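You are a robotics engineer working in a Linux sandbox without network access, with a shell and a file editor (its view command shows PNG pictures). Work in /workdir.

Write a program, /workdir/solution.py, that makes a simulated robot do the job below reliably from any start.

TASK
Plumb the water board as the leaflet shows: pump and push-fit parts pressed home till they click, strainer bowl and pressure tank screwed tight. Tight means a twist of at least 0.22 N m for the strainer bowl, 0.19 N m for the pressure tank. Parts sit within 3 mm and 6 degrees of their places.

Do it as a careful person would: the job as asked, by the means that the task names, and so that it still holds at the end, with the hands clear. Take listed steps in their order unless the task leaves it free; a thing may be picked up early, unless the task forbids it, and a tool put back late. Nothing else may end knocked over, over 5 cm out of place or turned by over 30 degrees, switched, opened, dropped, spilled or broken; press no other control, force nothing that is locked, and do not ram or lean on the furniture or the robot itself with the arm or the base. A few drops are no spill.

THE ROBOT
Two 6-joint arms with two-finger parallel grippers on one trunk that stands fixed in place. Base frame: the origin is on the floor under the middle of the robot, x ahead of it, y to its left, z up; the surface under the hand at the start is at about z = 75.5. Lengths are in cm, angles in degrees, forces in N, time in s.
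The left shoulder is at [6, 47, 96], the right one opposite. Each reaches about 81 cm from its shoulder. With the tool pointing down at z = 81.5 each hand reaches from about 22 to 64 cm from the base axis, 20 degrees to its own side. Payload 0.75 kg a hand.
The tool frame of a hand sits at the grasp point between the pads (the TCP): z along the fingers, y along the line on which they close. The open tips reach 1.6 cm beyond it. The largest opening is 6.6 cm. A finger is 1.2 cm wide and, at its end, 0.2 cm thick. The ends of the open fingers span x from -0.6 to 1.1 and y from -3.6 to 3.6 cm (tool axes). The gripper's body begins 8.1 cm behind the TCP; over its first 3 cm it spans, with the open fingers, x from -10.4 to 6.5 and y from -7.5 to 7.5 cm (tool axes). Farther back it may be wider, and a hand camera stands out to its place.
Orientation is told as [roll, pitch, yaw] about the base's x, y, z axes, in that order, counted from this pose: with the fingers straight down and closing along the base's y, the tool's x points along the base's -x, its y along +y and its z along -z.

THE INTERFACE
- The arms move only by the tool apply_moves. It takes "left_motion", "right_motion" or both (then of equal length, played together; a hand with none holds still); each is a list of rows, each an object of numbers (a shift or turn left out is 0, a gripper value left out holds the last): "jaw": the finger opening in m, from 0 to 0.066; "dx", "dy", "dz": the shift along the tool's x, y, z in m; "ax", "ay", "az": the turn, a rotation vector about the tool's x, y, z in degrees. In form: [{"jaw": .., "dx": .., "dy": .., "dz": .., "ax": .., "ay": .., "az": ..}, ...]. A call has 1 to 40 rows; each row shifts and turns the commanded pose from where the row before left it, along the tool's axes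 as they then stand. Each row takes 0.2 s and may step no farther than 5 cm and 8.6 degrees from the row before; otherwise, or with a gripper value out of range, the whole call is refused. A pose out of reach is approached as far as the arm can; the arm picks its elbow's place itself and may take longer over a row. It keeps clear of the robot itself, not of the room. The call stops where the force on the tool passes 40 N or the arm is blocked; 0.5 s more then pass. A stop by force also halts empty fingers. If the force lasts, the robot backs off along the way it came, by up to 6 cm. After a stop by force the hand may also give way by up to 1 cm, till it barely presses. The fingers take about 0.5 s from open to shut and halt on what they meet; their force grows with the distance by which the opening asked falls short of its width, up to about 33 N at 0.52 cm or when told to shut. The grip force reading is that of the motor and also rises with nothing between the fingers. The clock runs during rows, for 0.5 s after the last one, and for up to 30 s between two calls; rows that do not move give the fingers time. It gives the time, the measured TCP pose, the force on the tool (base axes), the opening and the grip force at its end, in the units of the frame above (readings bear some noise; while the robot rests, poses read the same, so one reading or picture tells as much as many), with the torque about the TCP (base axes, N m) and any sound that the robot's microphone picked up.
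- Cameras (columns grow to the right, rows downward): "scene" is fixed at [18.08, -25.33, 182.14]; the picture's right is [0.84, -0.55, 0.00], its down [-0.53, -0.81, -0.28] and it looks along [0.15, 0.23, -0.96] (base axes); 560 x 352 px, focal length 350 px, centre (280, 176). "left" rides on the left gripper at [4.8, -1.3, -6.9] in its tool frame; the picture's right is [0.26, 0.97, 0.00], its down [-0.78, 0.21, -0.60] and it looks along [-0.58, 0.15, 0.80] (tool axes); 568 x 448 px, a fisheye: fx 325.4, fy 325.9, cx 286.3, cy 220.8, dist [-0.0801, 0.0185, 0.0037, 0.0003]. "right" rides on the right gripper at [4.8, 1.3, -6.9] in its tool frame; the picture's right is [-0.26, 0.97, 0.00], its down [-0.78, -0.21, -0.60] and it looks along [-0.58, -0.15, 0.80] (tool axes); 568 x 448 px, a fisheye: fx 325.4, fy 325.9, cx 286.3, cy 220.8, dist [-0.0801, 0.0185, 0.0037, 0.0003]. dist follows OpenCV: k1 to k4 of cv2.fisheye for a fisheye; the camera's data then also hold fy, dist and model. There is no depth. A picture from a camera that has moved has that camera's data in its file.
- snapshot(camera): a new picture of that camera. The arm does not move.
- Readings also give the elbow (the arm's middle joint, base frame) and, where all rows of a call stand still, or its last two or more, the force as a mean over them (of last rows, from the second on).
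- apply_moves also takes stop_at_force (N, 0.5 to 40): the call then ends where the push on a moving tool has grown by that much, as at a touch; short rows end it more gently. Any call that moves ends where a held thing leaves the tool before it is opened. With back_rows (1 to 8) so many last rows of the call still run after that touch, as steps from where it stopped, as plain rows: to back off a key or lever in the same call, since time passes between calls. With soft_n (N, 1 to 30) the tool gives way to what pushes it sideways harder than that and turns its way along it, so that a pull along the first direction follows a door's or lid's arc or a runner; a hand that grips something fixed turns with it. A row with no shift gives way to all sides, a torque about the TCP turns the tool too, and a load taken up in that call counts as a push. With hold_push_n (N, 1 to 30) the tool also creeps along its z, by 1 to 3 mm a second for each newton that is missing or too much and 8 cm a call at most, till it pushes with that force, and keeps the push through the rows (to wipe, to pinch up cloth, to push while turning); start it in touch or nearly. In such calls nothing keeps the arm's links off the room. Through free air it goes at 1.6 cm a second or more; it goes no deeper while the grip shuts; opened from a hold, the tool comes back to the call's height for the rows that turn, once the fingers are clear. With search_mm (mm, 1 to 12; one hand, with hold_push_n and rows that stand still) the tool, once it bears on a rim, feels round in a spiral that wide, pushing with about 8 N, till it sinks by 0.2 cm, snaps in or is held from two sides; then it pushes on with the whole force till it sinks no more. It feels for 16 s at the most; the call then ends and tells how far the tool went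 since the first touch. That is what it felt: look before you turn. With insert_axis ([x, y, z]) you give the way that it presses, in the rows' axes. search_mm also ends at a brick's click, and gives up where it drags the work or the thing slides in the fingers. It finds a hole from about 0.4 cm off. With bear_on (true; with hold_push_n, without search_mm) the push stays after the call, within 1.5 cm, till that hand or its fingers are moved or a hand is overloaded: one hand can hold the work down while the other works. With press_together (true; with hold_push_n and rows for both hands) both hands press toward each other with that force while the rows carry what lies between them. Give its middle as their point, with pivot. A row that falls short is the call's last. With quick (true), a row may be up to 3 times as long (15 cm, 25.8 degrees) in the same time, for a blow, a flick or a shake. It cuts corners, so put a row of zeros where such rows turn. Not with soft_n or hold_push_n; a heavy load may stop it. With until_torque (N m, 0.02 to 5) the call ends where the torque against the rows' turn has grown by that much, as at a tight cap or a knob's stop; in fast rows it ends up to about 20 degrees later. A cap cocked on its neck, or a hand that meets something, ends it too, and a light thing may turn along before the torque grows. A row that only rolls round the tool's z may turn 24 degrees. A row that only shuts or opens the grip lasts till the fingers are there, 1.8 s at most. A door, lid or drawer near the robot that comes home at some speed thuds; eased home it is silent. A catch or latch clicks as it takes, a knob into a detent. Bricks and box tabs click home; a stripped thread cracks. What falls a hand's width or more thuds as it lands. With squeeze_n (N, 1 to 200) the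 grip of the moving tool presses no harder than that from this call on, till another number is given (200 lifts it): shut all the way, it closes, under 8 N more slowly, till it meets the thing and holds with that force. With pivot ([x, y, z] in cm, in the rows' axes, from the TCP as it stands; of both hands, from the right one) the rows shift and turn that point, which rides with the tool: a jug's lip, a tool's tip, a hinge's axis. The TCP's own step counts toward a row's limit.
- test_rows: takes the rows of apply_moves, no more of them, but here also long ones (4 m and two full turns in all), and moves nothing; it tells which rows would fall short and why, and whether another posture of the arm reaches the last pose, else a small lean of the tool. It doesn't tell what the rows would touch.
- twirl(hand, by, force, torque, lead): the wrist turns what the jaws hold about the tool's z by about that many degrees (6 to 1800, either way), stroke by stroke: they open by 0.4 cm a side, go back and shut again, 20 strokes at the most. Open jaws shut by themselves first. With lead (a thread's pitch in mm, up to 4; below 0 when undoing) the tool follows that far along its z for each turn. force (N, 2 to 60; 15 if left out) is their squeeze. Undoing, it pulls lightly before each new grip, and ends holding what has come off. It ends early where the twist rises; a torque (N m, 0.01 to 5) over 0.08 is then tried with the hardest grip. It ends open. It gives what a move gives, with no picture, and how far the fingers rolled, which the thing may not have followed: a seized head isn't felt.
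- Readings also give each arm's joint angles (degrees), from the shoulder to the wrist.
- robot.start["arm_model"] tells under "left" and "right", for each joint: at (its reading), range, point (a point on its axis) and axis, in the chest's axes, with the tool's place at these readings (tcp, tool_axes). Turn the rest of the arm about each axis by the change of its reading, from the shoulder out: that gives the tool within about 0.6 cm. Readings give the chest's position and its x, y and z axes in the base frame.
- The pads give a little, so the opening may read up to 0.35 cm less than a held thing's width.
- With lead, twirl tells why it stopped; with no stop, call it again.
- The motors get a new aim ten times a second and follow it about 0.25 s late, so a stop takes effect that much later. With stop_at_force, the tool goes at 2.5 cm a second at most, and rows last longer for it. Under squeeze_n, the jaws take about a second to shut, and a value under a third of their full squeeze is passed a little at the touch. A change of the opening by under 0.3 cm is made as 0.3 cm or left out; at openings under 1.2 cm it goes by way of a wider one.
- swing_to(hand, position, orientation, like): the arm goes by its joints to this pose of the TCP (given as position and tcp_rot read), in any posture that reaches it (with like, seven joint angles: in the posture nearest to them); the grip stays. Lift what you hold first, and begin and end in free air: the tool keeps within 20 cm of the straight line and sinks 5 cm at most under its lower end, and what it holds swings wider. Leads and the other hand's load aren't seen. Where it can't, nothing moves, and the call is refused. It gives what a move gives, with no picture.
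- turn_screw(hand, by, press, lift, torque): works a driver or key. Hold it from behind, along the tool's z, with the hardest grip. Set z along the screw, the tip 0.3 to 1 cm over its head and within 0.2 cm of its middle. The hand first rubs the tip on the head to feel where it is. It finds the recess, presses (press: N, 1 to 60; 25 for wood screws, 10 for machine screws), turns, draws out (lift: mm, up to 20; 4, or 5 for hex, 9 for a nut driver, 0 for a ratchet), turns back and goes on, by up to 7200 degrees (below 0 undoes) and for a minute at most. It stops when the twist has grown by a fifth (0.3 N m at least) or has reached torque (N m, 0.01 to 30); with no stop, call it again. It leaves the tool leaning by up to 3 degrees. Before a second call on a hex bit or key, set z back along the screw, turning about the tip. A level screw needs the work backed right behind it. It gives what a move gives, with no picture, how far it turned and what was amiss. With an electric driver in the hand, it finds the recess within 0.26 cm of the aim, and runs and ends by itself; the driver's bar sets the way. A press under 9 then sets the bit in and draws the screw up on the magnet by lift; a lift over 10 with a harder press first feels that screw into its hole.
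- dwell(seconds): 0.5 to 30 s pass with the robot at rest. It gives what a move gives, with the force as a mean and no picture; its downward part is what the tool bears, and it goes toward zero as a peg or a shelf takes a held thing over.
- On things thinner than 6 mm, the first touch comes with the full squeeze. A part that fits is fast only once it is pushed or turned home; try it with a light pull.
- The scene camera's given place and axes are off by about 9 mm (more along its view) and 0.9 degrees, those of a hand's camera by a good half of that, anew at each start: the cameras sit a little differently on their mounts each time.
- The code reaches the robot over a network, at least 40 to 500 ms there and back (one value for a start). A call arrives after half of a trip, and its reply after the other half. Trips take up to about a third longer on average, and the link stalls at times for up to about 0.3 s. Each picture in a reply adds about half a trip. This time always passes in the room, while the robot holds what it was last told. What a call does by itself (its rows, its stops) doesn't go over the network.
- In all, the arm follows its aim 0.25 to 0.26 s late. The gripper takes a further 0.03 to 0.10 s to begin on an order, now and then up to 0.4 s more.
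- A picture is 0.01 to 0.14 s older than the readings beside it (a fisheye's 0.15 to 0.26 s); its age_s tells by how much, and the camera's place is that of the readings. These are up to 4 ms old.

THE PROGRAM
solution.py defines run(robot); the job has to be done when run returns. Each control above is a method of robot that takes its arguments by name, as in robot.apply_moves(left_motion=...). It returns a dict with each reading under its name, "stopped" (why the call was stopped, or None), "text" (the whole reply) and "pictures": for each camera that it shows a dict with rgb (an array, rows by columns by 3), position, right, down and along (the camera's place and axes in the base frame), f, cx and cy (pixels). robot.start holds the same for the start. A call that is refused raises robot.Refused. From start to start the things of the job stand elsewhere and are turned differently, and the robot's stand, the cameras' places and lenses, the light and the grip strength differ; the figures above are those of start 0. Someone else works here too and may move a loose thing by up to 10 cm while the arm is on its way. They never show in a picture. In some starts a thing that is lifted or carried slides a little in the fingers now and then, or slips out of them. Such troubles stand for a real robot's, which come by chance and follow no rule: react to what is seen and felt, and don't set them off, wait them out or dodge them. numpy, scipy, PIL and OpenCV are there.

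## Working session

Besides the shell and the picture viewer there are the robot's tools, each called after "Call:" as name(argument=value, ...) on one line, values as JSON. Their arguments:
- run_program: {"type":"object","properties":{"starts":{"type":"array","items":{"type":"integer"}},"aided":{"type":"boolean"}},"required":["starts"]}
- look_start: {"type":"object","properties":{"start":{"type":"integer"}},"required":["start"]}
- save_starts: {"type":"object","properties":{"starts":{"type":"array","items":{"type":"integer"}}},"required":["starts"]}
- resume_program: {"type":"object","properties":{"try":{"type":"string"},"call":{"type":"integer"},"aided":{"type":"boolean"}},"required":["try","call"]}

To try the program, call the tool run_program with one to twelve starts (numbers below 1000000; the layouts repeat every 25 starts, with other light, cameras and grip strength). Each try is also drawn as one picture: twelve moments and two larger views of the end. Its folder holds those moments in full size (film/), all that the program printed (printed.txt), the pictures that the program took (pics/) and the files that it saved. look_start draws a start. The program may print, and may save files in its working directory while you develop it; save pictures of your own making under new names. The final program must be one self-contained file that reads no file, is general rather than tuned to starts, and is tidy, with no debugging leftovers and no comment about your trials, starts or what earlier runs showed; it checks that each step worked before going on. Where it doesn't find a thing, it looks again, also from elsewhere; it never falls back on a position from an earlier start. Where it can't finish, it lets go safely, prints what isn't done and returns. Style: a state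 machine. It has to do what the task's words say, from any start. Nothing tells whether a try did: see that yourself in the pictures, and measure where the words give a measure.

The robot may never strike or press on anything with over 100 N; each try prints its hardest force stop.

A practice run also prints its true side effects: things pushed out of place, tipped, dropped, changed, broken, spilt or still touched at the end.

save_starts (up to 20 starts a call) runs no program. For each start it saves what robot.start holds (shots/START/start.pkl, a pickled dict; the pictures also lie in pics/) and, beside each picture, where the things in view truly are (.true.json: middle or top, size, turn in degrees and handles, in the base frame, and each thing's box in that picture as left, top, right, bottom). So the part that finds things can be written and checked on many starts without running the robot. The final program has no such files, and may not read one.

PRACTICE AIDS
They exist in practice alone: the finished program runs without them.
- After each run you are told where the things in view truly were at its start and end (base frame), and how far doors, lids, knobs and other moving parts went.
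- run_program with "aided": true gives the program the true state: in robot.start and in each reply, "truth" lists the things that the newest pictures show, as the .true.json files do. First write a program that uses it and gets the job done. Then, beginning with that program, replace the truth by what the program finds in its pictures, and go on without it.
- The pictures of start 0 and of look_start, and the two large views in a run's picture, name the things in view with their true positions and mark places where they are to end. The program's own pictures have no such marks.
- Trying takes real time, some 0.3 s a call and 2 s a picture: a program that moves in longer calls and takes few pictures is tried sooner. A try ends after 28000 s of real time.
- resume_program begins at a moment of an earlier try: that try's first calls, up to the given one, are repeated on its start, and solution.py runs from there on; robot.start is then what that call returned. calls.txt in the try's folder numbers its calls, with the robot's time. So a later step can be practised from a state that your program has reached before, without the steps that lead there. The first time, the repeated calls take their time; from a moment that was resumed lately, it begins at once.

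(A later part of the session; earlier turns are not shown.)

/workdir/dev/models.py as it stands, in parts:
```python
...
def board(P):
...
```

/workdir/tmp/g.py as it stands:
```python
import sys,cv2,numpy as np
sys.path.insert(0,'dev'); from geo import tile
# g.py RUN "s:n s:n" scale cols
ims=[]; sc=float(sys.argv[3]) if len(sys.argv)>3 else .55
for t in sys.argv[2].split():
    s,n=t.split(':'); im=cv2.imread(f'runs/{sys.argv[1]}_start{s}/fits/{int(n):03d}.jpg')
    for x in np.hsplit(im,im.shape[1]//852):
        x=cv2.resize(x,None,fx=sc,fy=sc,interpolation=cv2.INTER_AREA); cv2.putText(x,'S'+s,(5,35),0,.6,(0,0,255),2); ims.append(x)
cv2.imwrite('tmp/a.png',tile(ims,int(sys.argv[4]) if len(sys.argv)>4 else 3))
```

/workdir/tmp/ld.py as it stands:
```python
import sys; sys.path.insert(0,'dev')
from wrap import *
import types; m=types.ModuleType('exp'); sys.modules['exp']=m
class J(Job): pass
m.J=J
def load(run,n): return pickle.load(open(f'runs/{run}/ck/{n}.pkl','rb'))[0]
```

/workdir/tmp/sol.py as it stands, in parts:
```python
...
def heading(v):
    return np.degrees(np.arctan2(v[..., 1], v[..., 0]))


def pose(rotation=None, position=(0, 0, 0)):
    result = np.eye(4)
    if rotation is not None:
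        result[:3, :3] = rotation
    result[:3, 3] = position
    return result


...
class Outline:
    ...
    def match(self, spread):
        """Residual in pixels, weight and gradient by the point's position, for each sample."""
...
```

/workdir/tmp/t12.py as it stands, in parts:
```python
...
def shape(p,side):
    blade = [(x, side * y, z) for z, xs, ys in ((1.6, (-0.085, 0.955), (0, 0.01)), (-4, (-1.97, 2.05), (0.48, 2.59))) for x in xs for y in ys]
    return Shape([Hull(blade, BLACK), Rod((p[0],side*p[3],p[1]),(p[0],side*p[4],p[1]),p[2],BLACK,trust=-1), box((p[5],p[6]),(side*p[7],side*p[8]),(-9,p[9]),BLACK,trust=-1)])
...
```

```bash
cd /workdir && python3 tmp/w.py 042 105 505 542 'settle|anchor|sink|creep|drawn|enter|== dip|touch' | cut -c1-130 | tail -12; python3 tmp/w.py 042 105 725 1000 'settle|anchor|sink|creep|drawn|enter|== dip|touch|dipped' | cut -c1-130 | head -60; python3 tmp/g.py 042 "105:130 105:141" 0.6 1
```

```text
521 spot .76 n=39 ste=-.4,-.1,.0,-.0,-.0,.1 pic=102 err=[.13 .52 .06] tilt 1.1/1
526 spot .70 n=37 ste=.4,-.3,-.0,.0,.0,-.0 pic=105 err=[.16 .47 -.03] tilt .5/1
530 over 1 h=2.04 [.09 -.05] t-.0,-.1 F-9,1,4 Tz-.13 w=1.66
534 == enter stop
535 dipped h=1.45 [.20 -.07] t-.1,-.5 F7,0,5 Tz0.16 w=1.66
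536 dipped h=1.24 [.18 -.06] t-.1,-.3 F12,1,7 Tz0.16 w=1.66
537 dipped h=1.03 [.17 -.06] t0.1,-.1 F3,2,7 Tz0.07 w=1.66
537 == press stop
539 F9 h=.28 [.20 -.09] t0.1,-.0 F0,2,13 Tz-.09 w=1.66
540 F16 h=.24 [.22 -.09] t-.1,-.3 F5,-1,24 Tz0.14 w=1.66
541 F22 h=.14 [.27 -.12] t-.3,-.2 F12,0,30 Tz0.27 w=1.66 s=snap
542 == done stop
725 == enter gauge
729 TROUBLE gauge does not go in
729 == recover gauge
731 == lift gauge
732 == inspect gauge
733 spot .75 n=37 ste=-.2,.5,-.0,-.1,.2,-.3 pic=149 err=[.10 .54 -.36] tilt .3/2
733 way fix 6.48 lean=16.52 w=4.03
733 == align gauge
737 spot .80 n=67 ste=-.3,1.2,.0,-.0,-.2,.5 pic=152 err=[.14 .34 -.01] tilt .8/2
742 spot .76 n=65 ste=-.3,-.3,.0,.0,-.0,-.0 pic=155 err=[.18 .33 .06] tilt .4/1
747 over 1 h=2.12 [.08 .06] t0.2,.1 F-12,-8,1 Tz-.11 w=4.03
750 == enter gauge
758 spot .76 n=66 ste=-.1,.3,.0,-.0,-.0,-.0 pic=158 err=[.13 .33 -.03] tilt .4/1
764 over 2 h=2.02 [.05 -.01] t-.0,.1 F-14,-11,1 Tz0.08 w=4.03
767 == enter gauge
775 spot .77 n=94 ste=-.1,-.2,.0,.0,.0,-.0 pic=162 err=[.14 .37 -.08] tilt .1/1
779 over 3 h=1.99 [.10 .04] t-.1,.1 F-12,-8,2 Tz-.11 w=4.03
782 == enter gauge
790 spot .78 n=95 ste=.1,-.2,-.0,.0,.0,.0 pic=166 err=[.17 .36 -.02] tilt .6/2
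792 over 4 h=2.04 [.19 -.04] t-.1,-.1 F3,2,4 Tz-.14 w=4.03
795 == enter gauge
804 spot .75 n=65 ste=.0,.1,.0,-.0,.0,.0 pic=169 err=[.15 .31 -.03] tilt .2/2
810 over 5 h=1.88 [-.06 .20] t-.1,.3 F-5,-4,1 Tz-.02 w=4.03
813 == enter gauge
822 spot .76 n=66 ste=-.6,-.1,.0,.0,-.0,.0 pic=172 err=[.24 .34 .04] tilt .4/2
824 over 6 h=2.07 [-.04 -.07] t-.0,-.3 F14,12,0 Tz-.07 w=4.03
827 == enter gauge
837 spot .78 n=94 ste=.2,.9,-.0,-.1,.0,-.1 pic=176 err=[.15 .31 -.05] tilt .9/2
843 over 7 h=1.94 [.15 -.02] t-.3,.3 F-9,-7,-0 Tz0.10 w=4.03
846 == enter gauge
856 spot .79 n=69 ste=.2,.5,.0,-.0,.0,.1 pic=179 err=[.16 .34 .00] tilt .7/2
862 over 8 h=1.91 [-.18 .02] t-.1,.3 F-9,-8,0 Tz0.08 w=4.03
865 == enter gauge
875 spot .79 n=95 ste=-.1,.6,.0,-.0,.0,.0 pic=183 err=[.21 .39 -.01] tilt .7/2
881 over 9 h=1.88 [-.05 -.23] t-.2,.5 F-8,-5,1 Tz0.15 w=4.03
884 == enter gauge
888 TROUBLE gauge does not go in
888 == recover gauge
890 == lift gauge
891 == inspect gauge
892 spot .82 n=40 ste=.3,2.0,.0,-.2,.2,-.3 pic=184 err=[.11 .53 -.37] tilt 1.3/3
892 way fix 6.38 lean=20.86 w=4.03
892 == align gauge
897 spot .71 n=57 ste=1.8,.3,-.0,-.1,.1,.4 pic=187 err=[.15 .40 .07] tilt 1.7/2
900 spot .76 n=59 ste=-.5,-1.0,-.0,.1,-.0,-.1 pic=190 err=[.32 .40 .14] tilt 1.3/1
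906 over 1 h=2.10 [.04 .02] t-.2,.1 F-19,-16,-0 Tz0.09 w=4.03
910 == enter gauge
919 spot .71 n=44 ste=1.8,1.3,.0,-.1,.1,-.1 pic=193 err=[.23 .48 -.14] tilt 2.1/2
922 over 2 h=2.06 [.03 .07] t0.0,.1 F-6,-4,1 Tz0.05 w=4.03
928 == enter gauge
929 == press gauge
931 F9 h=.16 [.07 -.19] t0.1,-.2 F-10,-12,12 Tz0.15 w=4.03
932 F16 h=.11 [.10 -.18] t0.1,-.1 F2,1,23 Tz-.19 w=4.03
933 F22 h=.01 [.13 -.22] t0.2,-.1 F-9,-11,29 Tz0.05 w=4.03 s=snap
934 == done gauge
936 == choose gauge
936 == pick green riser
936 take left h(0, 0, 4.6) d1.18 u0 r0 at=[51.35 18.42 79.07] tilt=.03
938 spot .70 n=26 ste=.0,.0,-.0,.4,-.2,-.2 pic=194 err=[.32 .24 -.18] tilt .1/0
940 spot .60 n=26 ste=.1,.1,-.0,-.2,.0,.1 pic=195 err=[.12 .27 -.10] tilt .2/0
```

View /workdir/tmp/a.png

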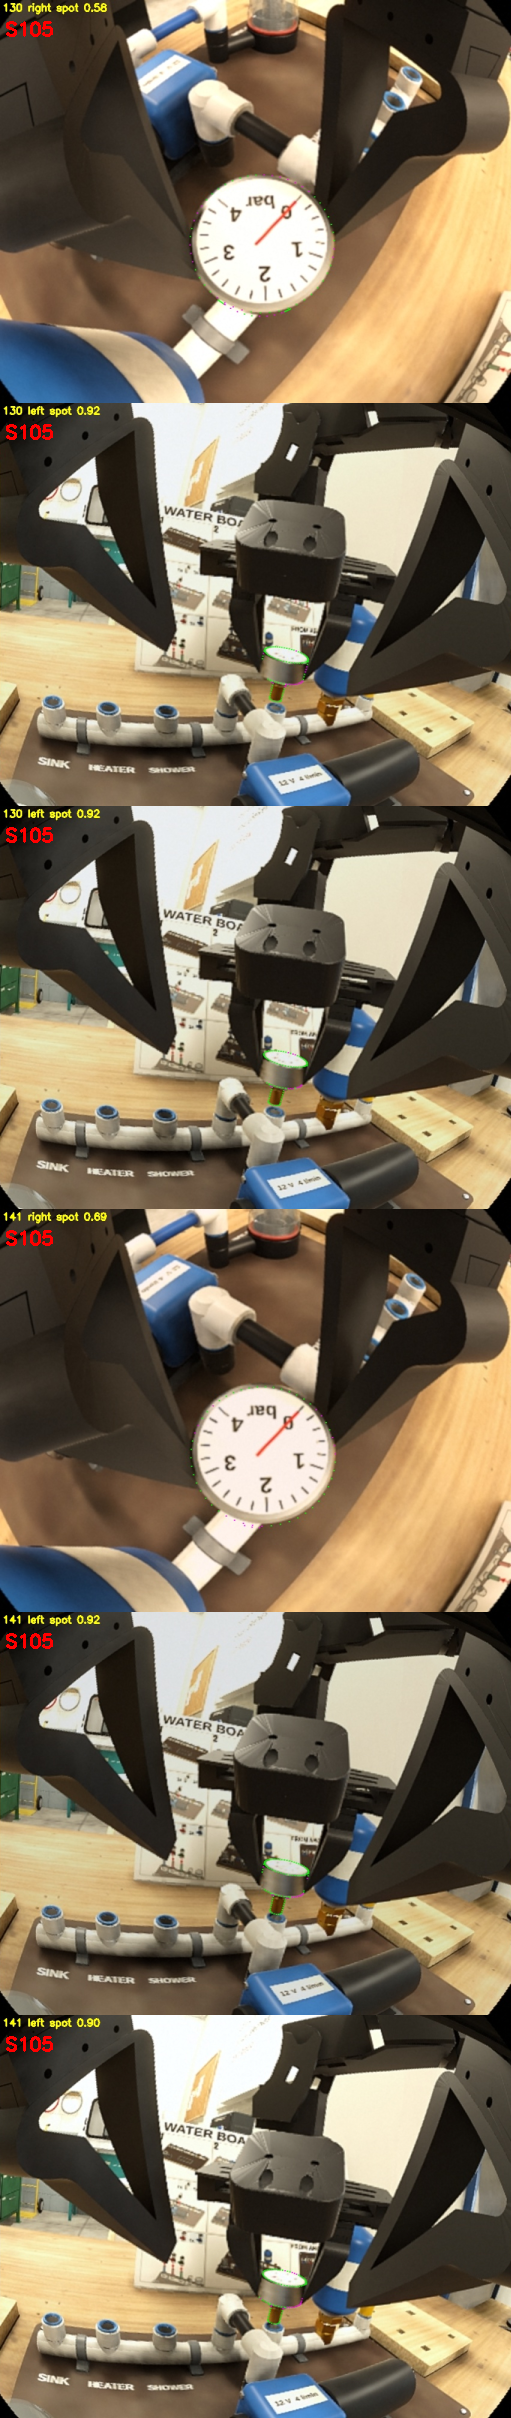

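```bash
cd /workdir && grep -n "def gauge_shape" -A12 src/30_parts.py; grep -n "def board_shape" -A42 src/30_parts.py
```

```text
116:def gauge_shape():
117-    return Shape([upright(0, 0, 0, 1.9, 0.58, BRASS, rims=(1, 0), trust=2), upright(0, 0, 1.9, 2.65, 0.88, BRASS, trust=0.1),
118-                  upright(0, 0, 2.65, 4.7, 2.1, STEEL, rims=(1, 0), trust=0.2),
119-                  upright(0, 0, 4.6, 4.71, 2.06, (235, 228, 215), rims=(0, 1))], 0.25)
120-
121-
122-def stop_shape():
123-    return Shape([upright(0, 0, 0, 1.73, 0.59, YELLOW, rims=(1, 0)), upright(0, 0, 1.73, 3.15, 0.9, YELLOW),
124-                  upright(0, 0, 3.15, 3.3, 0.9, YELLOW, end_radius=0.72, rims=(0, 1))], 0.15)
125-
126-
127-def screen_shape():
128-    return Shape([upright(0, 0, 0, 0.22, 1.2, (160, 140, 115), trust=0.2),
32:def board_shape():
33-    x, (cx, cy), (sx, sy) = MANIFOLD_X, CRADLE, STRAINER
34-    solids = [box((-12.5, 12.5), (-20.5, 20.5), (-1.5, 0), PLY_EDGE, BROWN, trust=0.3),
35-              Rod((x, -19.3, 1.3), (x, 18.8, 1.3), 1.1, WHITE, trust=0.5),
36-              hexagon(x, PORTS['tank'], 3.0, 4.08, 1.44, (150, 90, 15), (250, 200, 90)),
37-              hexagon(x, PORTS['tank'], 3.8, 4.09, 0.89, (90, 50, 10)),
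38-              upright(x, PORTS['tank'], 1.3, 3.0, 1.15, (120, 75, 15), rims=(0, 0), trust=0.5),
39-              upright(sx, sy, 0, 2.22, 2.7, BLACK, (48, 45, 40)),
40-              upright(sx, sy, 2.22, 3.48, 1.92, BLACK, (52, 49, 44), rims=(0, 1)),
41-              upright(sx, sy, 3.4, 3.49, 1.38, (28, 26, 24), rims=(0, 1)),
42-              Rod((sx, sy, 1.3), (*OUTLET, 1.3), 0.75, BLACK, rims=(0, 0), trust=0.3),
43-              Rod((sx, sy, 1.3), (sx, sy + 4.4, 1.3), 0.8, BLACK, trust=0)]
44-    solids += socket(*OUTLET, 0, PORT_TOP, BLACK)
45-    for name, y in PORTS.items():
46-        if name != 'tank':
47-            solids += socket(x, y, 1.3, PORT_TOP, WHITE)
48-    for y in (14.4, 3.8, -7.8):
49-        solids += [Rod((x, y - 0.5, 1.3), (x, y + 0.5, 1.3), 1.17, (115, 112, 105)),
50-                   box((x - 2, x + 2), (y - 0.5, y + 0.5), (0, 0.25), DARK_GREY, trust=0)]
51-    for k in (-1, 1):
52-        solids += [box((cx + k * 2.41, cx + k * 3.01), (cy - 6.62, cy + 6.62), (0, 0.8), DARK_GREY, GREY),
53-                   box((cx - 3.01, cx + 3.01), (cy + k * 6.02, cy + k * 6.62), (0, 0.8), DARK_GREY, GREY),
54-                   patch(cx + k, -7.5, 0.02, 0.41, 0.41, (210, 140, 30))]
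55-        solids += [upright(k * 11.3, y, 0, 0.1, 0.4, (200, 195, 185), rims=(0, 1)) for y in (-19.3, 19.3)]
56-    return Shape(solids, 0.4)
57-
58-
59-def stand_shape(half_x, half_y, holes, extras=()):
60-    """A parts board with its square holes."""
61-    plate = box((-half_x, half_x), (-half_y, half_y), (TABLE - RACK_TOP, 0), (190, 155, 90), PALE_WOOD, trust=0.5)
62-    return Shape([plate, *extras] + [patch(x, y, 0, half, half, HOLE) for x, y, half in holes], 0.4)
63-
64-
65-def rack_shape():
66-    holes = [(-4.5, -5.5, 1.24), (-4.5, 6, 0.64), (-11.5, -4.5, 0.64)] + [(3.5, y, 0.64) for y in (-5.2, 0, 5.2)]
67-    extras = [box((-7.5, -1.5), (0.1, 0.9), (0, 0.8), WOOD, trust=0), upright(-4.5, 0.5, 0.8, 1.6, 0.4, WOOD, trust=0)]
68-    return stand_shape(15.5, 8.5, holes, extras)
69-
70-
71-def holder_shape():
72-    return stand_shape(9.5, 8, [(-6, 4.5, 0.65), (-6, -4.5, 0.65), (-0.5, 4.5, 0.65), (7, 4.5, 0.65), (4, -4, 0.84)])
73-
74-
```

```bash
cd /workdir && grep -l search_mm runs/*/calls.txt | tr '\n' ' '; echo; grep -h search_mm runs/*/calls.txt | wc -l; grep -h search_mm runs/*/calls.txt | cut -c1-330 | tail -8; head -c 600 runs/042_start105/calls.txt; ls runs/042_start105/pics | head -5; ls runs/042_start105/pics | wc -l
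```

```text
0
1 0.1 s snapshot
2 0.9 s swing_to
3 2.9 s apply_moves
4 3.0 s snapshot
5 4.8 s apply_moves
6 4.9 s snapshot
7 7.9 s apply_moves
8 8.0 s snapshot
9 9.8 s apply_moves
10 9.9 s snapshot
11 12.5 s apply_moves
12 12.6 s snapshot
13 14.6 s apply_moves
14 14.7 s snapshot
15 16.1 s apply_moves
16 16.2 s snapshot
17 18.3 s apply_moves
18 18.3 s snapshot
19 20.4 s apply_moves
20 20.4 s snapshot
21 23.1 s apply_moves
22 23.1 s snapshot
23 24.0 s swing_to
24 26.2 s apply_moves
25 26.2 s snapshot
26 28.1 s apply_moves
27 28.1 s snapshot
28 31.1 s apply_moves
29 31.2 s snapshot
30 33.0 s apply_moves
31 33.1000_left.json
000_left.png
000_right.json
000_right.png
000_scene.json
482
```

```bash
cd /workdir && cat src/40_fit.py | sed -n 60,209p
```

```text
    def on_level(self, pixels, z):
        """Where the rays through these pixels meet the height z."""
        rays = self.rays(pixels)
        return self.position + rays * ((z - self.position[2]) / np.minimum(rays[..., 2], -1e-3))[..., None]


class Outline:
    """The edges of a body that should show in a view, with the colours on their two sides."""

    def __init__(self, view, body, others, hidden_by_hand=True):
        self.view, self.body = view, body
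        scene = [body] + [b for b in [*others, *view.hand * hidden_by_hand] if b is not body and b.pose is not None]
        local, tangents, steps, trust = body.shape.edges(carry(inverse(body.pose), view.position))
        points = carry(body.pose, local)
        pixels = view.project(points)
        along = (view.project(points + 0.01 * tangents @ body.pose[:3, :3].T) - pixels) * 100
        normals = unit(along)[:, ::-1] * (1, -1)
        weights = trust * np.minimum(norm(along) * steps / 5, 1)
        keep = np.flatnonzero(view.shows(pixels) & (weights > 0.02))
        probes = pixels[keep] + np.array([0, -1.0, 1.0])[:, None, None] * normals[keep]
        rays = view.rays(probes)
        rays[0] = unit(points[keep] - view.position)
        depth, colour, backing, index = cast(scene, view.position, rays.reshape(-1, 3))
        tones = tone(colour.reshape(3, -1, 3)[1:])
        own = index.reshape(3, -1)[1:] == 0
        good = ((depth[:len(keep)] > norm(points[keep] - view.position) - 0.03) & own.any(0)
                & (norm(tones[0] - tones[1]) > 0.12) & (backing.reshape(3, -1)[1:] >= 0).all(0))
        keep = keep[good]
        self.local, self.normals, self.weights = local[keep], normals[keep], weights[keep]
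        self.tones, self.own = tones[:, good], own[:, good]

    def __len__(self):
        return len(self.local)

    def thin(self, count):
        """Keeps about so many samples, of equal weight."""
        total = np.cumsum(self.weights)
        keep = np.searchsorted(total, (np.arange(count) + 0.5) / count * total[-1])
        keep, self.weights = np.unique(keep, return_counts=True)
        self.local, self.normals = self.local[keep], self.normals[keep]
        self.tones, self.own = self.tones[:, keep], self.own[:, keep]

    def points(self):
        return carry(self.body.pose, self.local)

    def likeness(self, before, after):
        """How well the tones on the two sides of an edge agree with the model, from 0 to 1.

        A clear thing veils what is behind it, and dims a light ground a little.
        """
        sides, shadow = self.tones, 0
        if self.body.shape.clear:
            behind, inside = (np.where(own[:, None], after, before) for own in (self.own[0], ~self.own[0]))
            dimmed, tint = behind[..., 0] - inside[..., 0], norm(behind[..., 1:] - inside[..., 1:])
            shadow = (0.7 * np.clip(dimmed / 0.08, 0, 1) * np.clip((0.6 - dimmed) / 0.2, 0, 1) * (behind[..., 0] > 4.7)
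                      * np.exp(-0.5 * (tint / 0.3) ** 2))
            veiled = tone((np.exp(behind @ np.linalg.inv(TONE_AXES)) - 14 + VEIL) / 2)
            sides = [np.where(own[:, None], veiled, behind) for own in self.own]
        expected, seen = sides[0] - sides[1], before - after
        size, strength = norm(expected), dot(seen, unit(expected))
        score = np.clip(strength / np.clip(0.4 * size, 0.1, 0.45), 0, 1) * (strength / (norm(seen) + 1e-6)) ** 2
        for side, tones, own in zip((before, after), sides, self.own):
            spread = np.where(own, 0.35, 0.7) + 0.3 * norm(tones[..., 1:])
            score = score * np.exp(-0.5 * (norm(side[..., 1:] - tones[..., 1:]) / spread) ** 2)
        return np.maximum(score, shadow)

    def search(self, reach):
        """Finds the candidate edges on a line across each sample."""
        self.pixels = self.view.project(self.points())
        steps = np.arange(-reach - 3, reach + 4.0)
        line = self.pixels + steps[:, None, None] * self.normals
        sideways = self.normals[:, ::-1] * (1, -1)
        profile = self.view.sample(np.stack([line - sideways, line, line + sideways])).mean(0)
        tones = tone(profile)
        score = self.likeness((tones[:-6] + 2 * tones[1:-5]) / 3, (2 * tones[5:-1] + tones[6:]) / 3)
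        slope = norm(2 * (profile[3:-1] - profile[1:-3]) + 0.5 * (profile[4:] - profile[:-4]))
        left, here, right = slope[:-2], slope[1:-1], slope[2:]
        fine = 0.5 * (left - right) / np.minimum(left - 2 * here + right, -1e-6)
        self.offsets = steps[3:-3, None] + np.clip(fine, -0.5, 0.5)
        self.scores = np.where((here >= left) & (here > right) & self.view.shows(line[3:-3], 2), score, 0)

    def match(self, spread):
        """Residual in pixels, weight and gradient by the point's position, for each sample."""
        points = self.points()
        pixels = self.view.project(points)
        misses = self.offsets - dot(pixels - self.pixels, self.normals)
        merit = self.scores * np.exp(-0.5 * (misses / spread) ** 2)
        best = merit.argmax(0), np.arange(len(self))
        gradient = dot(self.view.project(points + 0.01 * np.eye(3)[:, None]) - pixels, self.normals).T * 100
        share = merit[best] / (merit.sum(0) + 0.15)
        self.found = np.minimum(2 * merit[best], 1)
        return misses[best], self.weights * share, gradient, points


class Fit:
    """Moves free cameras and bodies till the models' edges lie on the pictures' edges.

    free maps each thing to the information matrix that ties it to the pose it starts from.
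    """

    def __init__(self, views, bodies, free, others=(), spreads=(10, 5, 2.5, 1.3), anchors=None):
        self.things = list(free)
        self.anchors = {thing: thing.pose.copy() for thing in free} | (anchors or {})
        self.free = free
        scene = list(bodies) + [b for b in others if b not in bodies]
        for spread in spreads:
            self.outlines = [Outline(view, body, scene) for view in views for body in bodies
                             if view in free or body in free]
            self.outlines = [o for o in self.outlines if len(o)]
            for outline in self.outlines:
                outline.search(int(2 * spread) + 2)
            for factor in (1, 0.85, 0.7, 0.7):
                self._step(max(spread * factor, 1.2))

    def _step(self, spread):
        size = 6 * len(self.things)
        self.seen, pull = np.zeros((size, size)), np.zeros(size)
        for outline in self.outlines:
            misses, weights, gradient, points = outline.match(spread)
            jacobian = np.zeros((len(outline), size))
            for thing, sign in ((outline.body, 1), (outline.view, -1)):
                if thing in self.free:
                    at = 6 * self.things.index(thing)
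                    jacobian[:, at:at + 3] = sign * np.radians(np.cross(points - thing.position, gradient))
                    jacobian[:, at + 3:at + 6] = sign * gradient
            weighted = jacobian.T * weights / (0.8 * spread) ** 2
            self.seen += weighted @ jacobian
            pull += weighted @ misses
        self.information = self.seen.copy()
        for i, thing in enumerate(self.things):
            block = slice(6 * i, 6 * i + 6)
            self.information[block, block] += self.free[thing]
            pull[block] += self.free[thing] @ offset(thing.pose, self.anchors[thing])
        for thing, step in zip(self.things, np.linalg.solve(self.information, pull).reshape(-1, 6)):
            thing.pose = nudged(thing.pose, step)

    def support(self, body=None, view=None):
        """Share of the expected edges that were found, and the number found."""
        chosen = [o for o in self.outlines if body in (None, o.body) and view in (None, o.view)]
        found = sum(o.weights @ o.found for o in chosen)
        return found / (sum(o.weights.sum() for o in chosen) + 1e-6), found


def edge_scores(outline, pixels, blur):
    """Mean likeness of the outline at each of a stack of pixel positions."""
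    image = outline.view.tones(blur)
    sides = [outline.view.sample(pixels + side * blur * outline.normals, image) for side in (-1, 1)]
    score = outline.likeness(*sides) * outline.view.shows(pixels)
    return score @ outline.weights / outline.weights.sum()
```

```bash
cd /workdir && grep -rl "search_mm" --include=*.py --include=*.txt --include=*.md . | head; grep -rl "hold_push_n" --include=*.py --include=*.txt . | head; cat > tmp/dp.py <<'EOF'
import sys,re,glob,collections
# dips needed per part
for run in sys.argv[1:]:
    D=collections.defaultdict(list)
    for d in sorted(glob.glob(f'runs/{run}_start*')):
        c=collections.Counter(); part=None
        for l in open(d+'/log.txt'):
            m=re.match(r' *\d+ == (\w+) (.*) t=',l)
            if m: part=m[2]
            elif re.match(r' *\d+ over ',l): c[part]+=1
        for p,n in c.items(): D[p].append(n)
    for p,v in D.items(): print(run,f'{p:12s}',' '.join(map(str,v)))
EOF
python3 tmp/dp.py 041 042
```

```text
./dev/exp1.py
./runs/008_start0/solution.py
./dev/exp1.py
./runs/008_start0/solution.py
041 pump         1 1 1 1 1 1 2 1 1 1 2 1
041 screen       1 1 1 1 1 1 1 1 1 1 1 1
041 bowl         1 1 1 1 1 1 1 1 1 1 1 1
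041 short link   1 1 1 1 1 1 1 1 1 1 1 1
041 long link    1 1 1 1 1 1 1 3 5 1 1 1
041 tank         1 1 1 1 2 2 1 1 2 1 4 1
041 stop         1 2 1 1 1 1 1 1 1 1 1 1
041 gauge        1 1 10 1 1 10 1 1 1 1 2
041 green riser  1 1 1 1 1 1 1 1 1 1 1 1
041 red riser    1 1 1 1 1 1 1 1 1 1 1 1
041 blue riser   1 1 1 1 1 1 1 1 1 1 1 1
041 green valve  1 1 1 1 1 1 1 1 1 1 1 1
041 red valve    1 1 1 1 1 1 1 1 1 1 1 1
041 blue valve   1 1 1 1 1 1 1 1 1 1 1 1
042 pump         1 1 1 2 2 1 1 1 1 1 1 1
042 screen       1 1 1 1 1 1 1 1 1 1 1 1
042 bowl         1 1 1 1 1 1 1 1 1 1 1 1
042 short link   1 1 2 1 1 1 1 1 1 1 1 1
042 long link    1 1 3 1 1 1 3 2 1 1 4 1
042 tank         1 2 1 2 1 1 1 1 2 1 1 1
042 stop         1 1 1 4 1 1 1 1 1 1 1 1
042 gauge        1 1 1 2 1 20 1 1 1 1 1 1
042 green riser  1 2 1 1 1 1 1 1 1 1 1 1
042 red riser    1 1 1 1 1 1 1 1 1 1 1 1
042 blue riser   1 1 1 1 1 1 1 1 1 1 1 1
042 green valve  1 1 1 1 1 1 1 1 1 1 1 1
042 red valve    1 1 1 1 1 1 1 1 1 1 1 1
042 blue valve   1 1 1 1 1 1 1 1 1 1 1 1
```

```bash
cd /workdir && python3 - <<'EOF'
import sys; sys.path.insert(0,'tmp')
from ld import *
job=load('042_start105',729); print(job.board.position, heading(job.board.pose[:3,0]), job.seat[:3,3])
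ims=[]
for n in (139,140,141):
    im=cv2.imread(f'runs/042_start105/fits/{n}.jpg'); print(n,im.shape)
im=cv2.imread('runs/042_start105/fits/141.jpg'); h=im.shape[0]//3
a=cv2.resize(im[h+370:h+560,380:570],None,fx=3,fy=3,interpolation=cv2.INTER_CUBIC)
b=cv2.resize(cv2.imread('runs/042_start105/fits/140.jpg')[370:560,380:570],None,fx=3,fy=3,interpolation=cv2.INTER_CUBIC)
c=cv2.resize(im[260:545,295:580],None,fx=2,fy=2,interpolation=cv2.INTER_CUBIC)
cv2.imwrite('tmp/a.png',np.hstack([a,b,c]))
EOF
grep -n "anchor" runs/042_start105/log.txt | sed -n '/pic=13[4-9]/p;/pic=14[0-3]/p'
```

```text
[ 48.08 -14.56  75.5 ] 0.2016370470579958 [ 55.6  -18.74  77.78]
139 (672, 852, 3)
140 (672, 852, 3)
141 (672, 2556, 3)
622: 674 anchor share=0.64 n=74 pic=134
623: 674 anchor share=0.80 n=245 pic=135
624: 674 anchor share=0.81 n=250 pic=136
642: 690 anchor share=0.69 n=81 pic=138
643: 690 anchor share=0.81 n=247 pic=139
644: 690 anchor share=0.80 n=238 pic=140
663: 707 anchor share=0.61 n=67 pic=142
664: 707 anchor share=0.84 n=257 pic=143Traceback (most recent call last):
  File "<stdin>", line 11, in <module>
    return _nx.concatenate(arrs, 1, dtype=dtype, casting=casting)
           ~~~~~~~~~~~~~~~^^^^^^^^^^^^^^^^^^^^^^^^^^^^^^^^^^^^^^^
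ValueError: all the input array dimensions except for the concatenation axis must match exactly, but along dimension 0, the array at index 0 has size 234 and the array at index 1 has size 570
```

```bash
cd /workdir && python3 - <<'EOF'
import cv2,numpy as np
im=cv2.imread('runs/042_start105/fits/141.jpg'); w=852
a=cv2.resize(im[400:590,w+380:w+570],None,fx=3,fy=3,interpolation=cv2.INTER_CUBIC)
b=cv2.resize(cv2.imread('runs/042_start105/fits/139.jpg')[400:590,380:570],None,fx=3,fy=3,interpolation=cv2.INTER_CUBIC)
c=cv2.resize(im[270:555,295:580],None,fx=2,fy=2,interpolation=cv2.INTER_CUBIC)
cv2.imwrite('tmp/a.png',np.hstack([a,b,c]))
EOF
```

```text
(no output)
```

View /workdir/tmp/a.png

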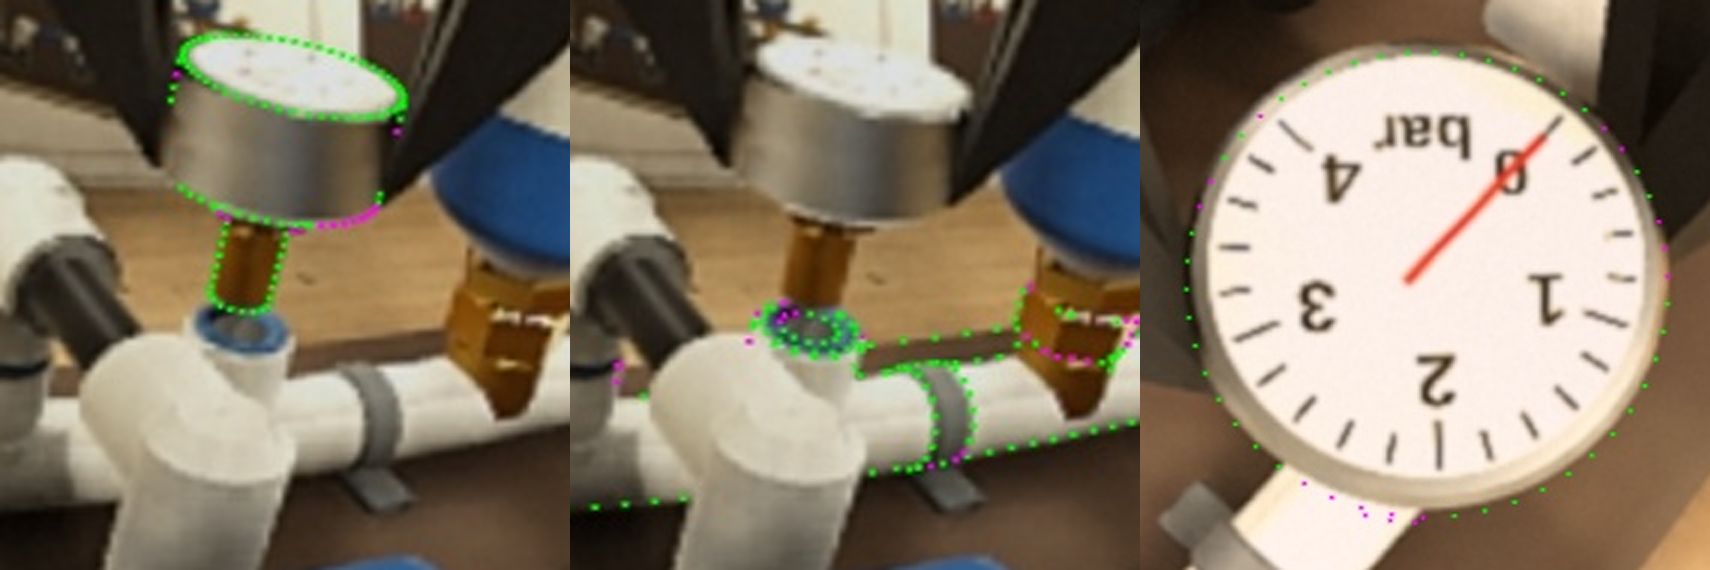

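```bash
cd /workdir && python3 - <<'EOF'
import cv2,numpy as np,json,glob
t=[x for f in glob.glob('shots/1/pics/*.true.json') for x in json.load(open(f))['things'] if 'gauge' in x['name']][0]; print(t)
ims=[cv2.imread(f'runs/042_start105/fits/{n}.jpg')[190:600,220:630] for n in (108,110,112)]+[cv2.imread(f'runs/042_start123/fits/{n}.jpg')[190:600,220:630] for n in (112,113,114)]
cv2.imwrite('tmp/a.png',cv2.resize(np.vstack([np.hstack(ims[:3]),np.hstack(ims[3:])]),None,fx=1.3,fy=1.3,interpolation=cv2.INTER_CUBIC))
EOF
```

```text
{'name': 'pressure gauge', 'centre': [76.3, 28.2, 76.4], 'size': [4.2, 4.2, 4.7], 'yaw': -20.0, 'tilt': 0, 'foot_top_z': [74.0, 78.7], 'box': [165, 90, 179, 104]}
```

View /workdir/tmp/a.png

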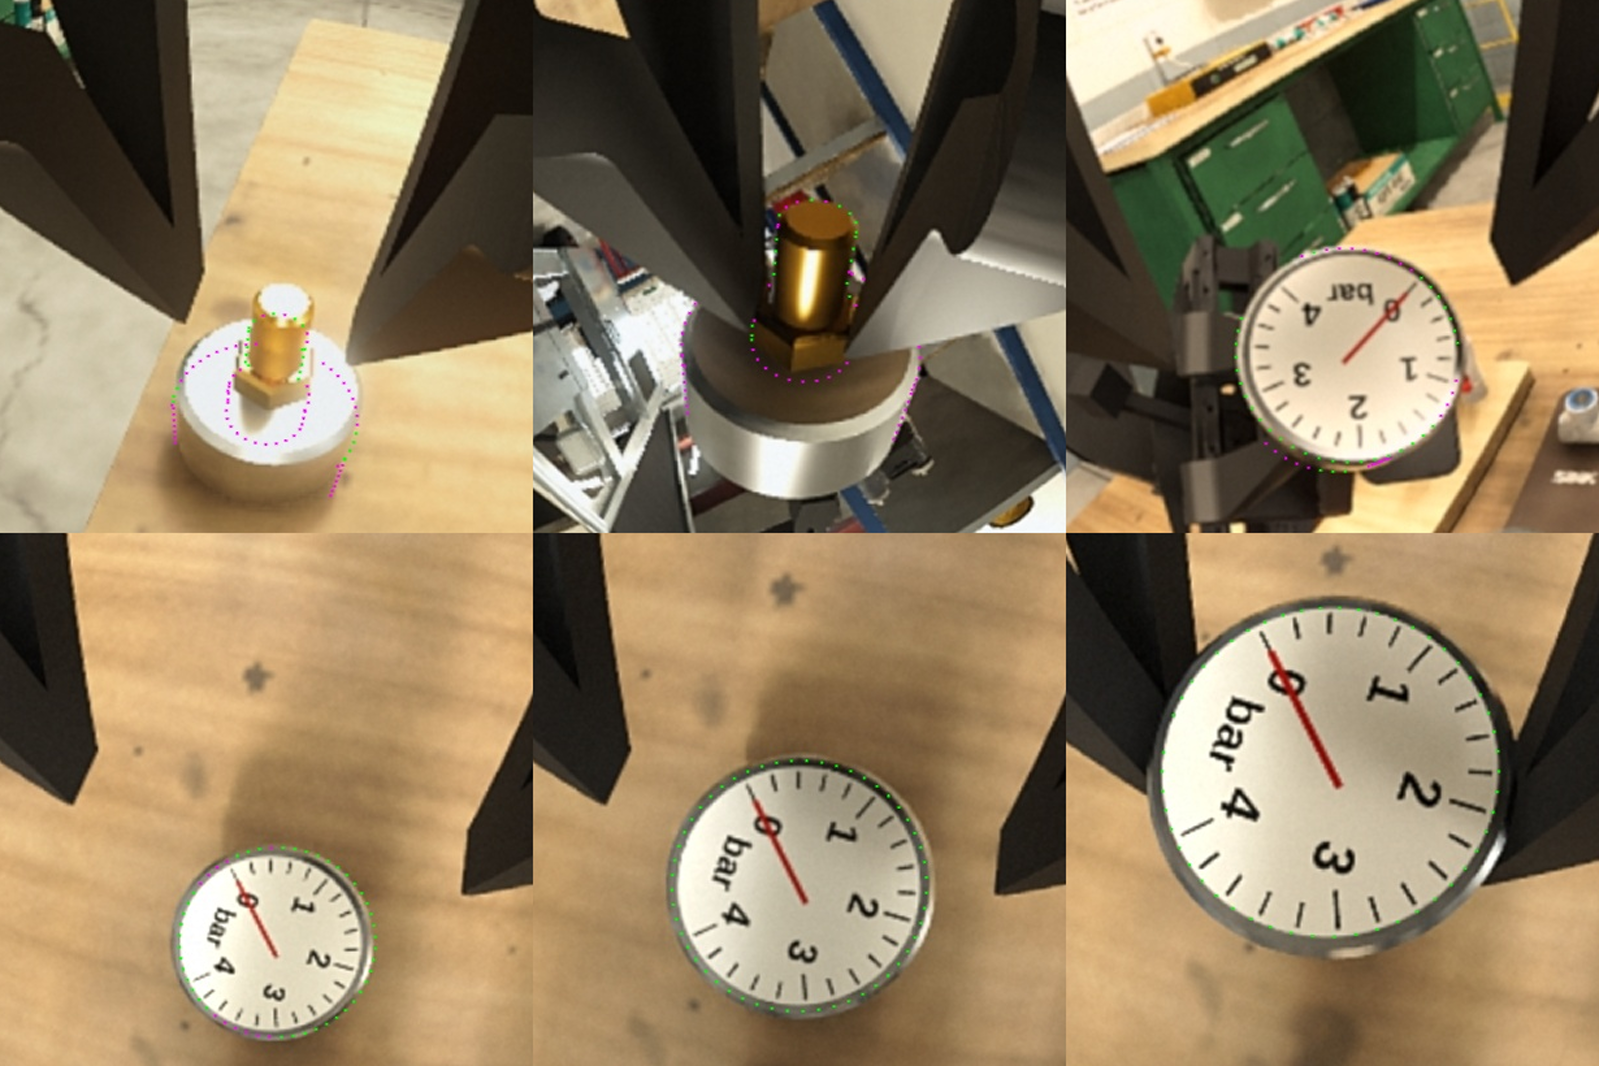

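```bash
cd /workdir && ls runs/042_start105/pics | sed -n '200,206p'; grep -c snapshot runs/042_start105/calls.txt; sed -n 1,18p src/20_solids.py; grep -n "^def upright" -A22 src/20_solids.py src/30_parts.py | cut -d- -f3- | cut -c1-140; sed -n 1,31p src/30_parts.py; cat tmp/tk.py | head -30
```

```text
193_right.png
260_right.json
260_right.png
262_right.json
262_right.png
269_right.json
269_right.png
238
# ---------------------------------------------------------------- solid models

MAX_FACES = 16


class Rod:
    """A cylinder or cone from a to b. trust weighs its edges in a fit; 0 only hides what is behind."""

    def __init__(self, a, b, radius, colour, cap=None, end_radius=None, trust=1.0, rims=(1, 1)):
        self.a = np.array(a, float)
        self.length = norm(np.array(b, float) - self.a)
        self.axis = unit(np.array(b, float) - self.a)
        self.radii = radius, radius if end_radius is None else end_radius
        self.colour, self.cap = colour, cap or colour
        self.trust, self.rims = trust, rims
        self.middle = self.a + self.axis * self.length / 2
        self.reach = np.hypot(self.length / 2, max(self.radii))

src/20_solids.py:83:def upright(x, y, z0, z1, radius, colour, cap=None, **options):
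    return Rod((x, y, z0), (x, y, z1), radius, colour, cap, **options)


class Shape:
    """Solids that move together. A clear shape only veils what lies behind it."""

    def __init__(self, solids, spacing=0.3, clear=False):
        self.solids, self.spacing, self.clear = solids, spacing, clear
        rods = [s for s in solids if isinstance(s, Rod)]
        hulls = [s for s in solids if isinstance(s, Hull)]
        ordered = rods + hulls
        self.rod_count = len(rods)
        self.middles = np.array([s.middle for s in ordered])
        self.reaches = np.array([s.reach for s in ordered])
        self.colours = np.array([(s.colour, s.cap) for s in ordered], float)
        self.trusts = np.array([s.trust for s in ordered], float)
        self.rods = np.array([(*s.a, *s.axis, s.length, *s.radii) for s in rods]).reshape(-1, 9)
        self.faces = np.array([np.resize(s.faces, (MAX_FACES, 4)) for s in hulls]).reshape(-1, MAX_FACES, 4)
        self.middle = (self.middles.min(0) + self.middles.max(0)) / 2
        self.reach = (norm(self.middles - self.middle) + self.reaches).max()

    def edges(self, eye):
# ---------------------------------------------------------------- the things of the job

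WOOD, PALE_WOOD, PLY_EDGE, HOLE = (195, 150, 95), (235, 200, 130), (150, 115, 60), (95, 70, 40)
BROWN, WHITE, PAPER = (98, 72, 58), (222, 212, 196), (185, 172, 152)
GREY, DARK_GREY, BLACK, BORE = (150, 147, 138), (85, 82, 75), (40, 37, 33), (80, 70, 58)
SKY, AZURE, BRASS, YELLOW = (80, 130, 180), (58, 100, 155), (150, 98, 22), (230, 195, 60)
CLEAR, VEIL, MESH, RUBBER, STEEL = (180, 162, 125), (141, 137, 125), (125, 100, 72), (222, 80, 50), (170, 158, 138)
PAINTS = {'blue': (52, 70, 122), 'red': (160, 44, 30), 'green': (58, 100, 43)}

TABLE, BOARD_TOP, RACK_TOP = 74.0, 75.5, 76.2
MANIFOLD_X, PORT_TOP = 7.5, 4.0
PORTS = {'blue': 17.0, 'red': 11.8, 'green': 6.6, 'link': 1.0, 'gauge': -4.2, 'tank': -11.5, 'stop': -17.8}
CRADLE, STRAINER, OUTLET = (-4.5, -3.5), (-7.0, 16.0), (-9.0, 10.0)


def hexagon(x, y, z0, z1, radius, colour, cap=None):
    corners = np.radians(np.arange(0, 360, 60))
    return Hull([(x + radius * np.cos(t), y + radius * np.sin(t), z) for t in corners for z in (z0, z1)], colour, cap)


def patch(x, y, z, half_x, half_y, colour):
    return box((x - half_x, x + half_x), (y - half_y, y + half_y), (z - 0.3, z + 0.01), colour)


def socket(x, y, foot, top, colour, collet=SKY):
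    """An upright push-fit socket with its coloured collet."""
    return [upright(x, y, foot, top - 0.04, 1.09, colour, rims=(0, 1), trust=0.5),
            upright(x, y, top - 0.3, top, 0.96, collet, rims=(0, 1), trust=2),
            upright(x, y, top - 0.1, top + 0.01, 0.6, min(colour, BORE), rims=(0, 1), trust=2)]


import sys; sys.path.insert(0,'tmp')
from bw import *
def pics_of(d):
    pics=sorted(glob.glob(d+'/pics/*.png'),key=lambda f:int(os.path.basename(f).split('_')[0]))
    calls=[int(l.split()[0].strip(':.')) for l in open(d+'/calls.txt') if 'snapshot' in l]
    return dict(zip(calls[::-1],pics[::-1]))
def picks(d,name):
    """yields (ck number, side, [(call, truth error text)])"""
    L=open(d+'/log.txt').read(); off=1000 if int(L.split()[0])>=1000 else 0
    for m in re.finditer(r'(\d+) == pick ([^\n]*?) t=(.*?)\n *\d+ ==',L,re.S):
        if name in m[2] and (t:=re.search(r'take (\w+)',m[3])):
            yield int(m[1]),t[1],[(int(c)-off,e) for c,e in re.findall(r'(\d+) spot .*?err=(\[.*?\]|-)',m[3])]
def replay(d,n,side,calls,P):
    job=load(d[5:],n); fresh(job); arm=getattr(job.rig,side); F=job.rig.robot=Fake(d); out=[]
    arm.width=OPEN if job.part.name in('bowl','pump','tank') else 3
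    for (c,e),reach in zip(calls,(1.4,.5)):
        F.q=[P[c]]; v=job.eyes.view(arm); sh=job.eyes.spot_standing(job.part,v,reach); out.append((sh,v,FITS[-1],job.part.pose.copy()))
    return job,out
if __name__=='__main__':
  name=sys.argv[1]; ims=[]; res=[]
  for d in sorted(glob.glob(f'runs/{sys.argv[2]}_start*'),key=lambda d:int(d.split('start')[-1])):
    P=pics_of(d)
    for n,side,calls in list(picks(d,name))[:int(sys.argv[3]) if len(sys.argv)>3 else 1]:
        job,out=replay(d,n,side,calls,P); print(d.split('start')[-1],n,[(round(o[0],2),o[3][:3,3].round(2).tolist()) for o in out])
        for sh,v,f,_ in out:
            im=draw(v,f.outlines,1.4,crop=(v.project(job.part.middle),88),text=f"{d.split('start')[-1]} {sh:.2f}"); ims.append(im)
  cv2.imwrite('tmp/a.png',tile(ims,6)[...,::-1].copy())
```

```bash
cd /workdir && cat tmp/bw.py | head -24 | cut -c1-200; python3 tmp/w.py 042 105 584 600 'XXX' 1 | cut -c1-90 | head -8; ls runs/042_start105/pics | grep -E "^(58[6-9]|59[0-9]).*png" | tr '\n' ' '
```

```text
from ld import *
import glob,re
import wrap as W
class Fake:
    truth=None; n=0
    def __init__(s,d): s.d=d; s.q=[]
    def snapshot(s,camera):
        f=s.q.pop(0); assert camera in f,(camera,f)
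        c=json.load(open(f[:-3]+'json')); c['rgb']=cv2.imread(f)[...,::-1].copy()
        return {'pictures':{camera:c}}
FITS=[]
def tr(*w,**k):
    if w[0]=='spot': FITS.append(k['fit'])
S.trace=tr
def fresh(job):
    refresh(job,make_parts())
    job.rig.bodies[1].shape=wall_shape(); job.board.shape=board_shape()
    for b in job.rig.bodies: b.shape.__dict__.setdefault('clear',False)
ims=[]
if __name__=='__main__':
  for s in (12,13,15,16):
    d=f'runs/038_start{s}'; L=open(d+'/log.txt').read()
    n=int(re.search(r'(\d+) == inspect bowl',L)[1]); job=load(d[5:],n); fresh(job); arm=job.arm; p=job.part
    pics=sorted(glob.glob(d+'/pics/*.png'),key=lambda f:int(os.path.basename(f).split('_')[0]))
584 >l 7 line/let_go q38,46,98,131,99,-16 a-q -0.1,-0.2,0.0,-0.1,0.4,-0.2
585 >l 5 line/hand_over q34,47,101,127,102,-17 a-q 0.1,0.0,0.0,0.3,0.6,-0.5
585 == inspect gauge
586 spot .63 n=35 ste=-1.9,1.5,.7,.0,.0,-.3 pic=113 err=[.14 .80 -.12] tilt 48.3/49
586 way fix 3.88 lean=7.48 w=4.11
586 == align gauge
587 >r 22 go/travel q34,48,52,-10,77,-111 a-q -0.1,-0.6,-0.2,-0.1,-0.5,-0.2
588 >l 25 go/travel q51,37,73,4,24,-0 a-q 0.2,0.2,-1.2,-0.1,-0.8,0.1
595_left.png 
```

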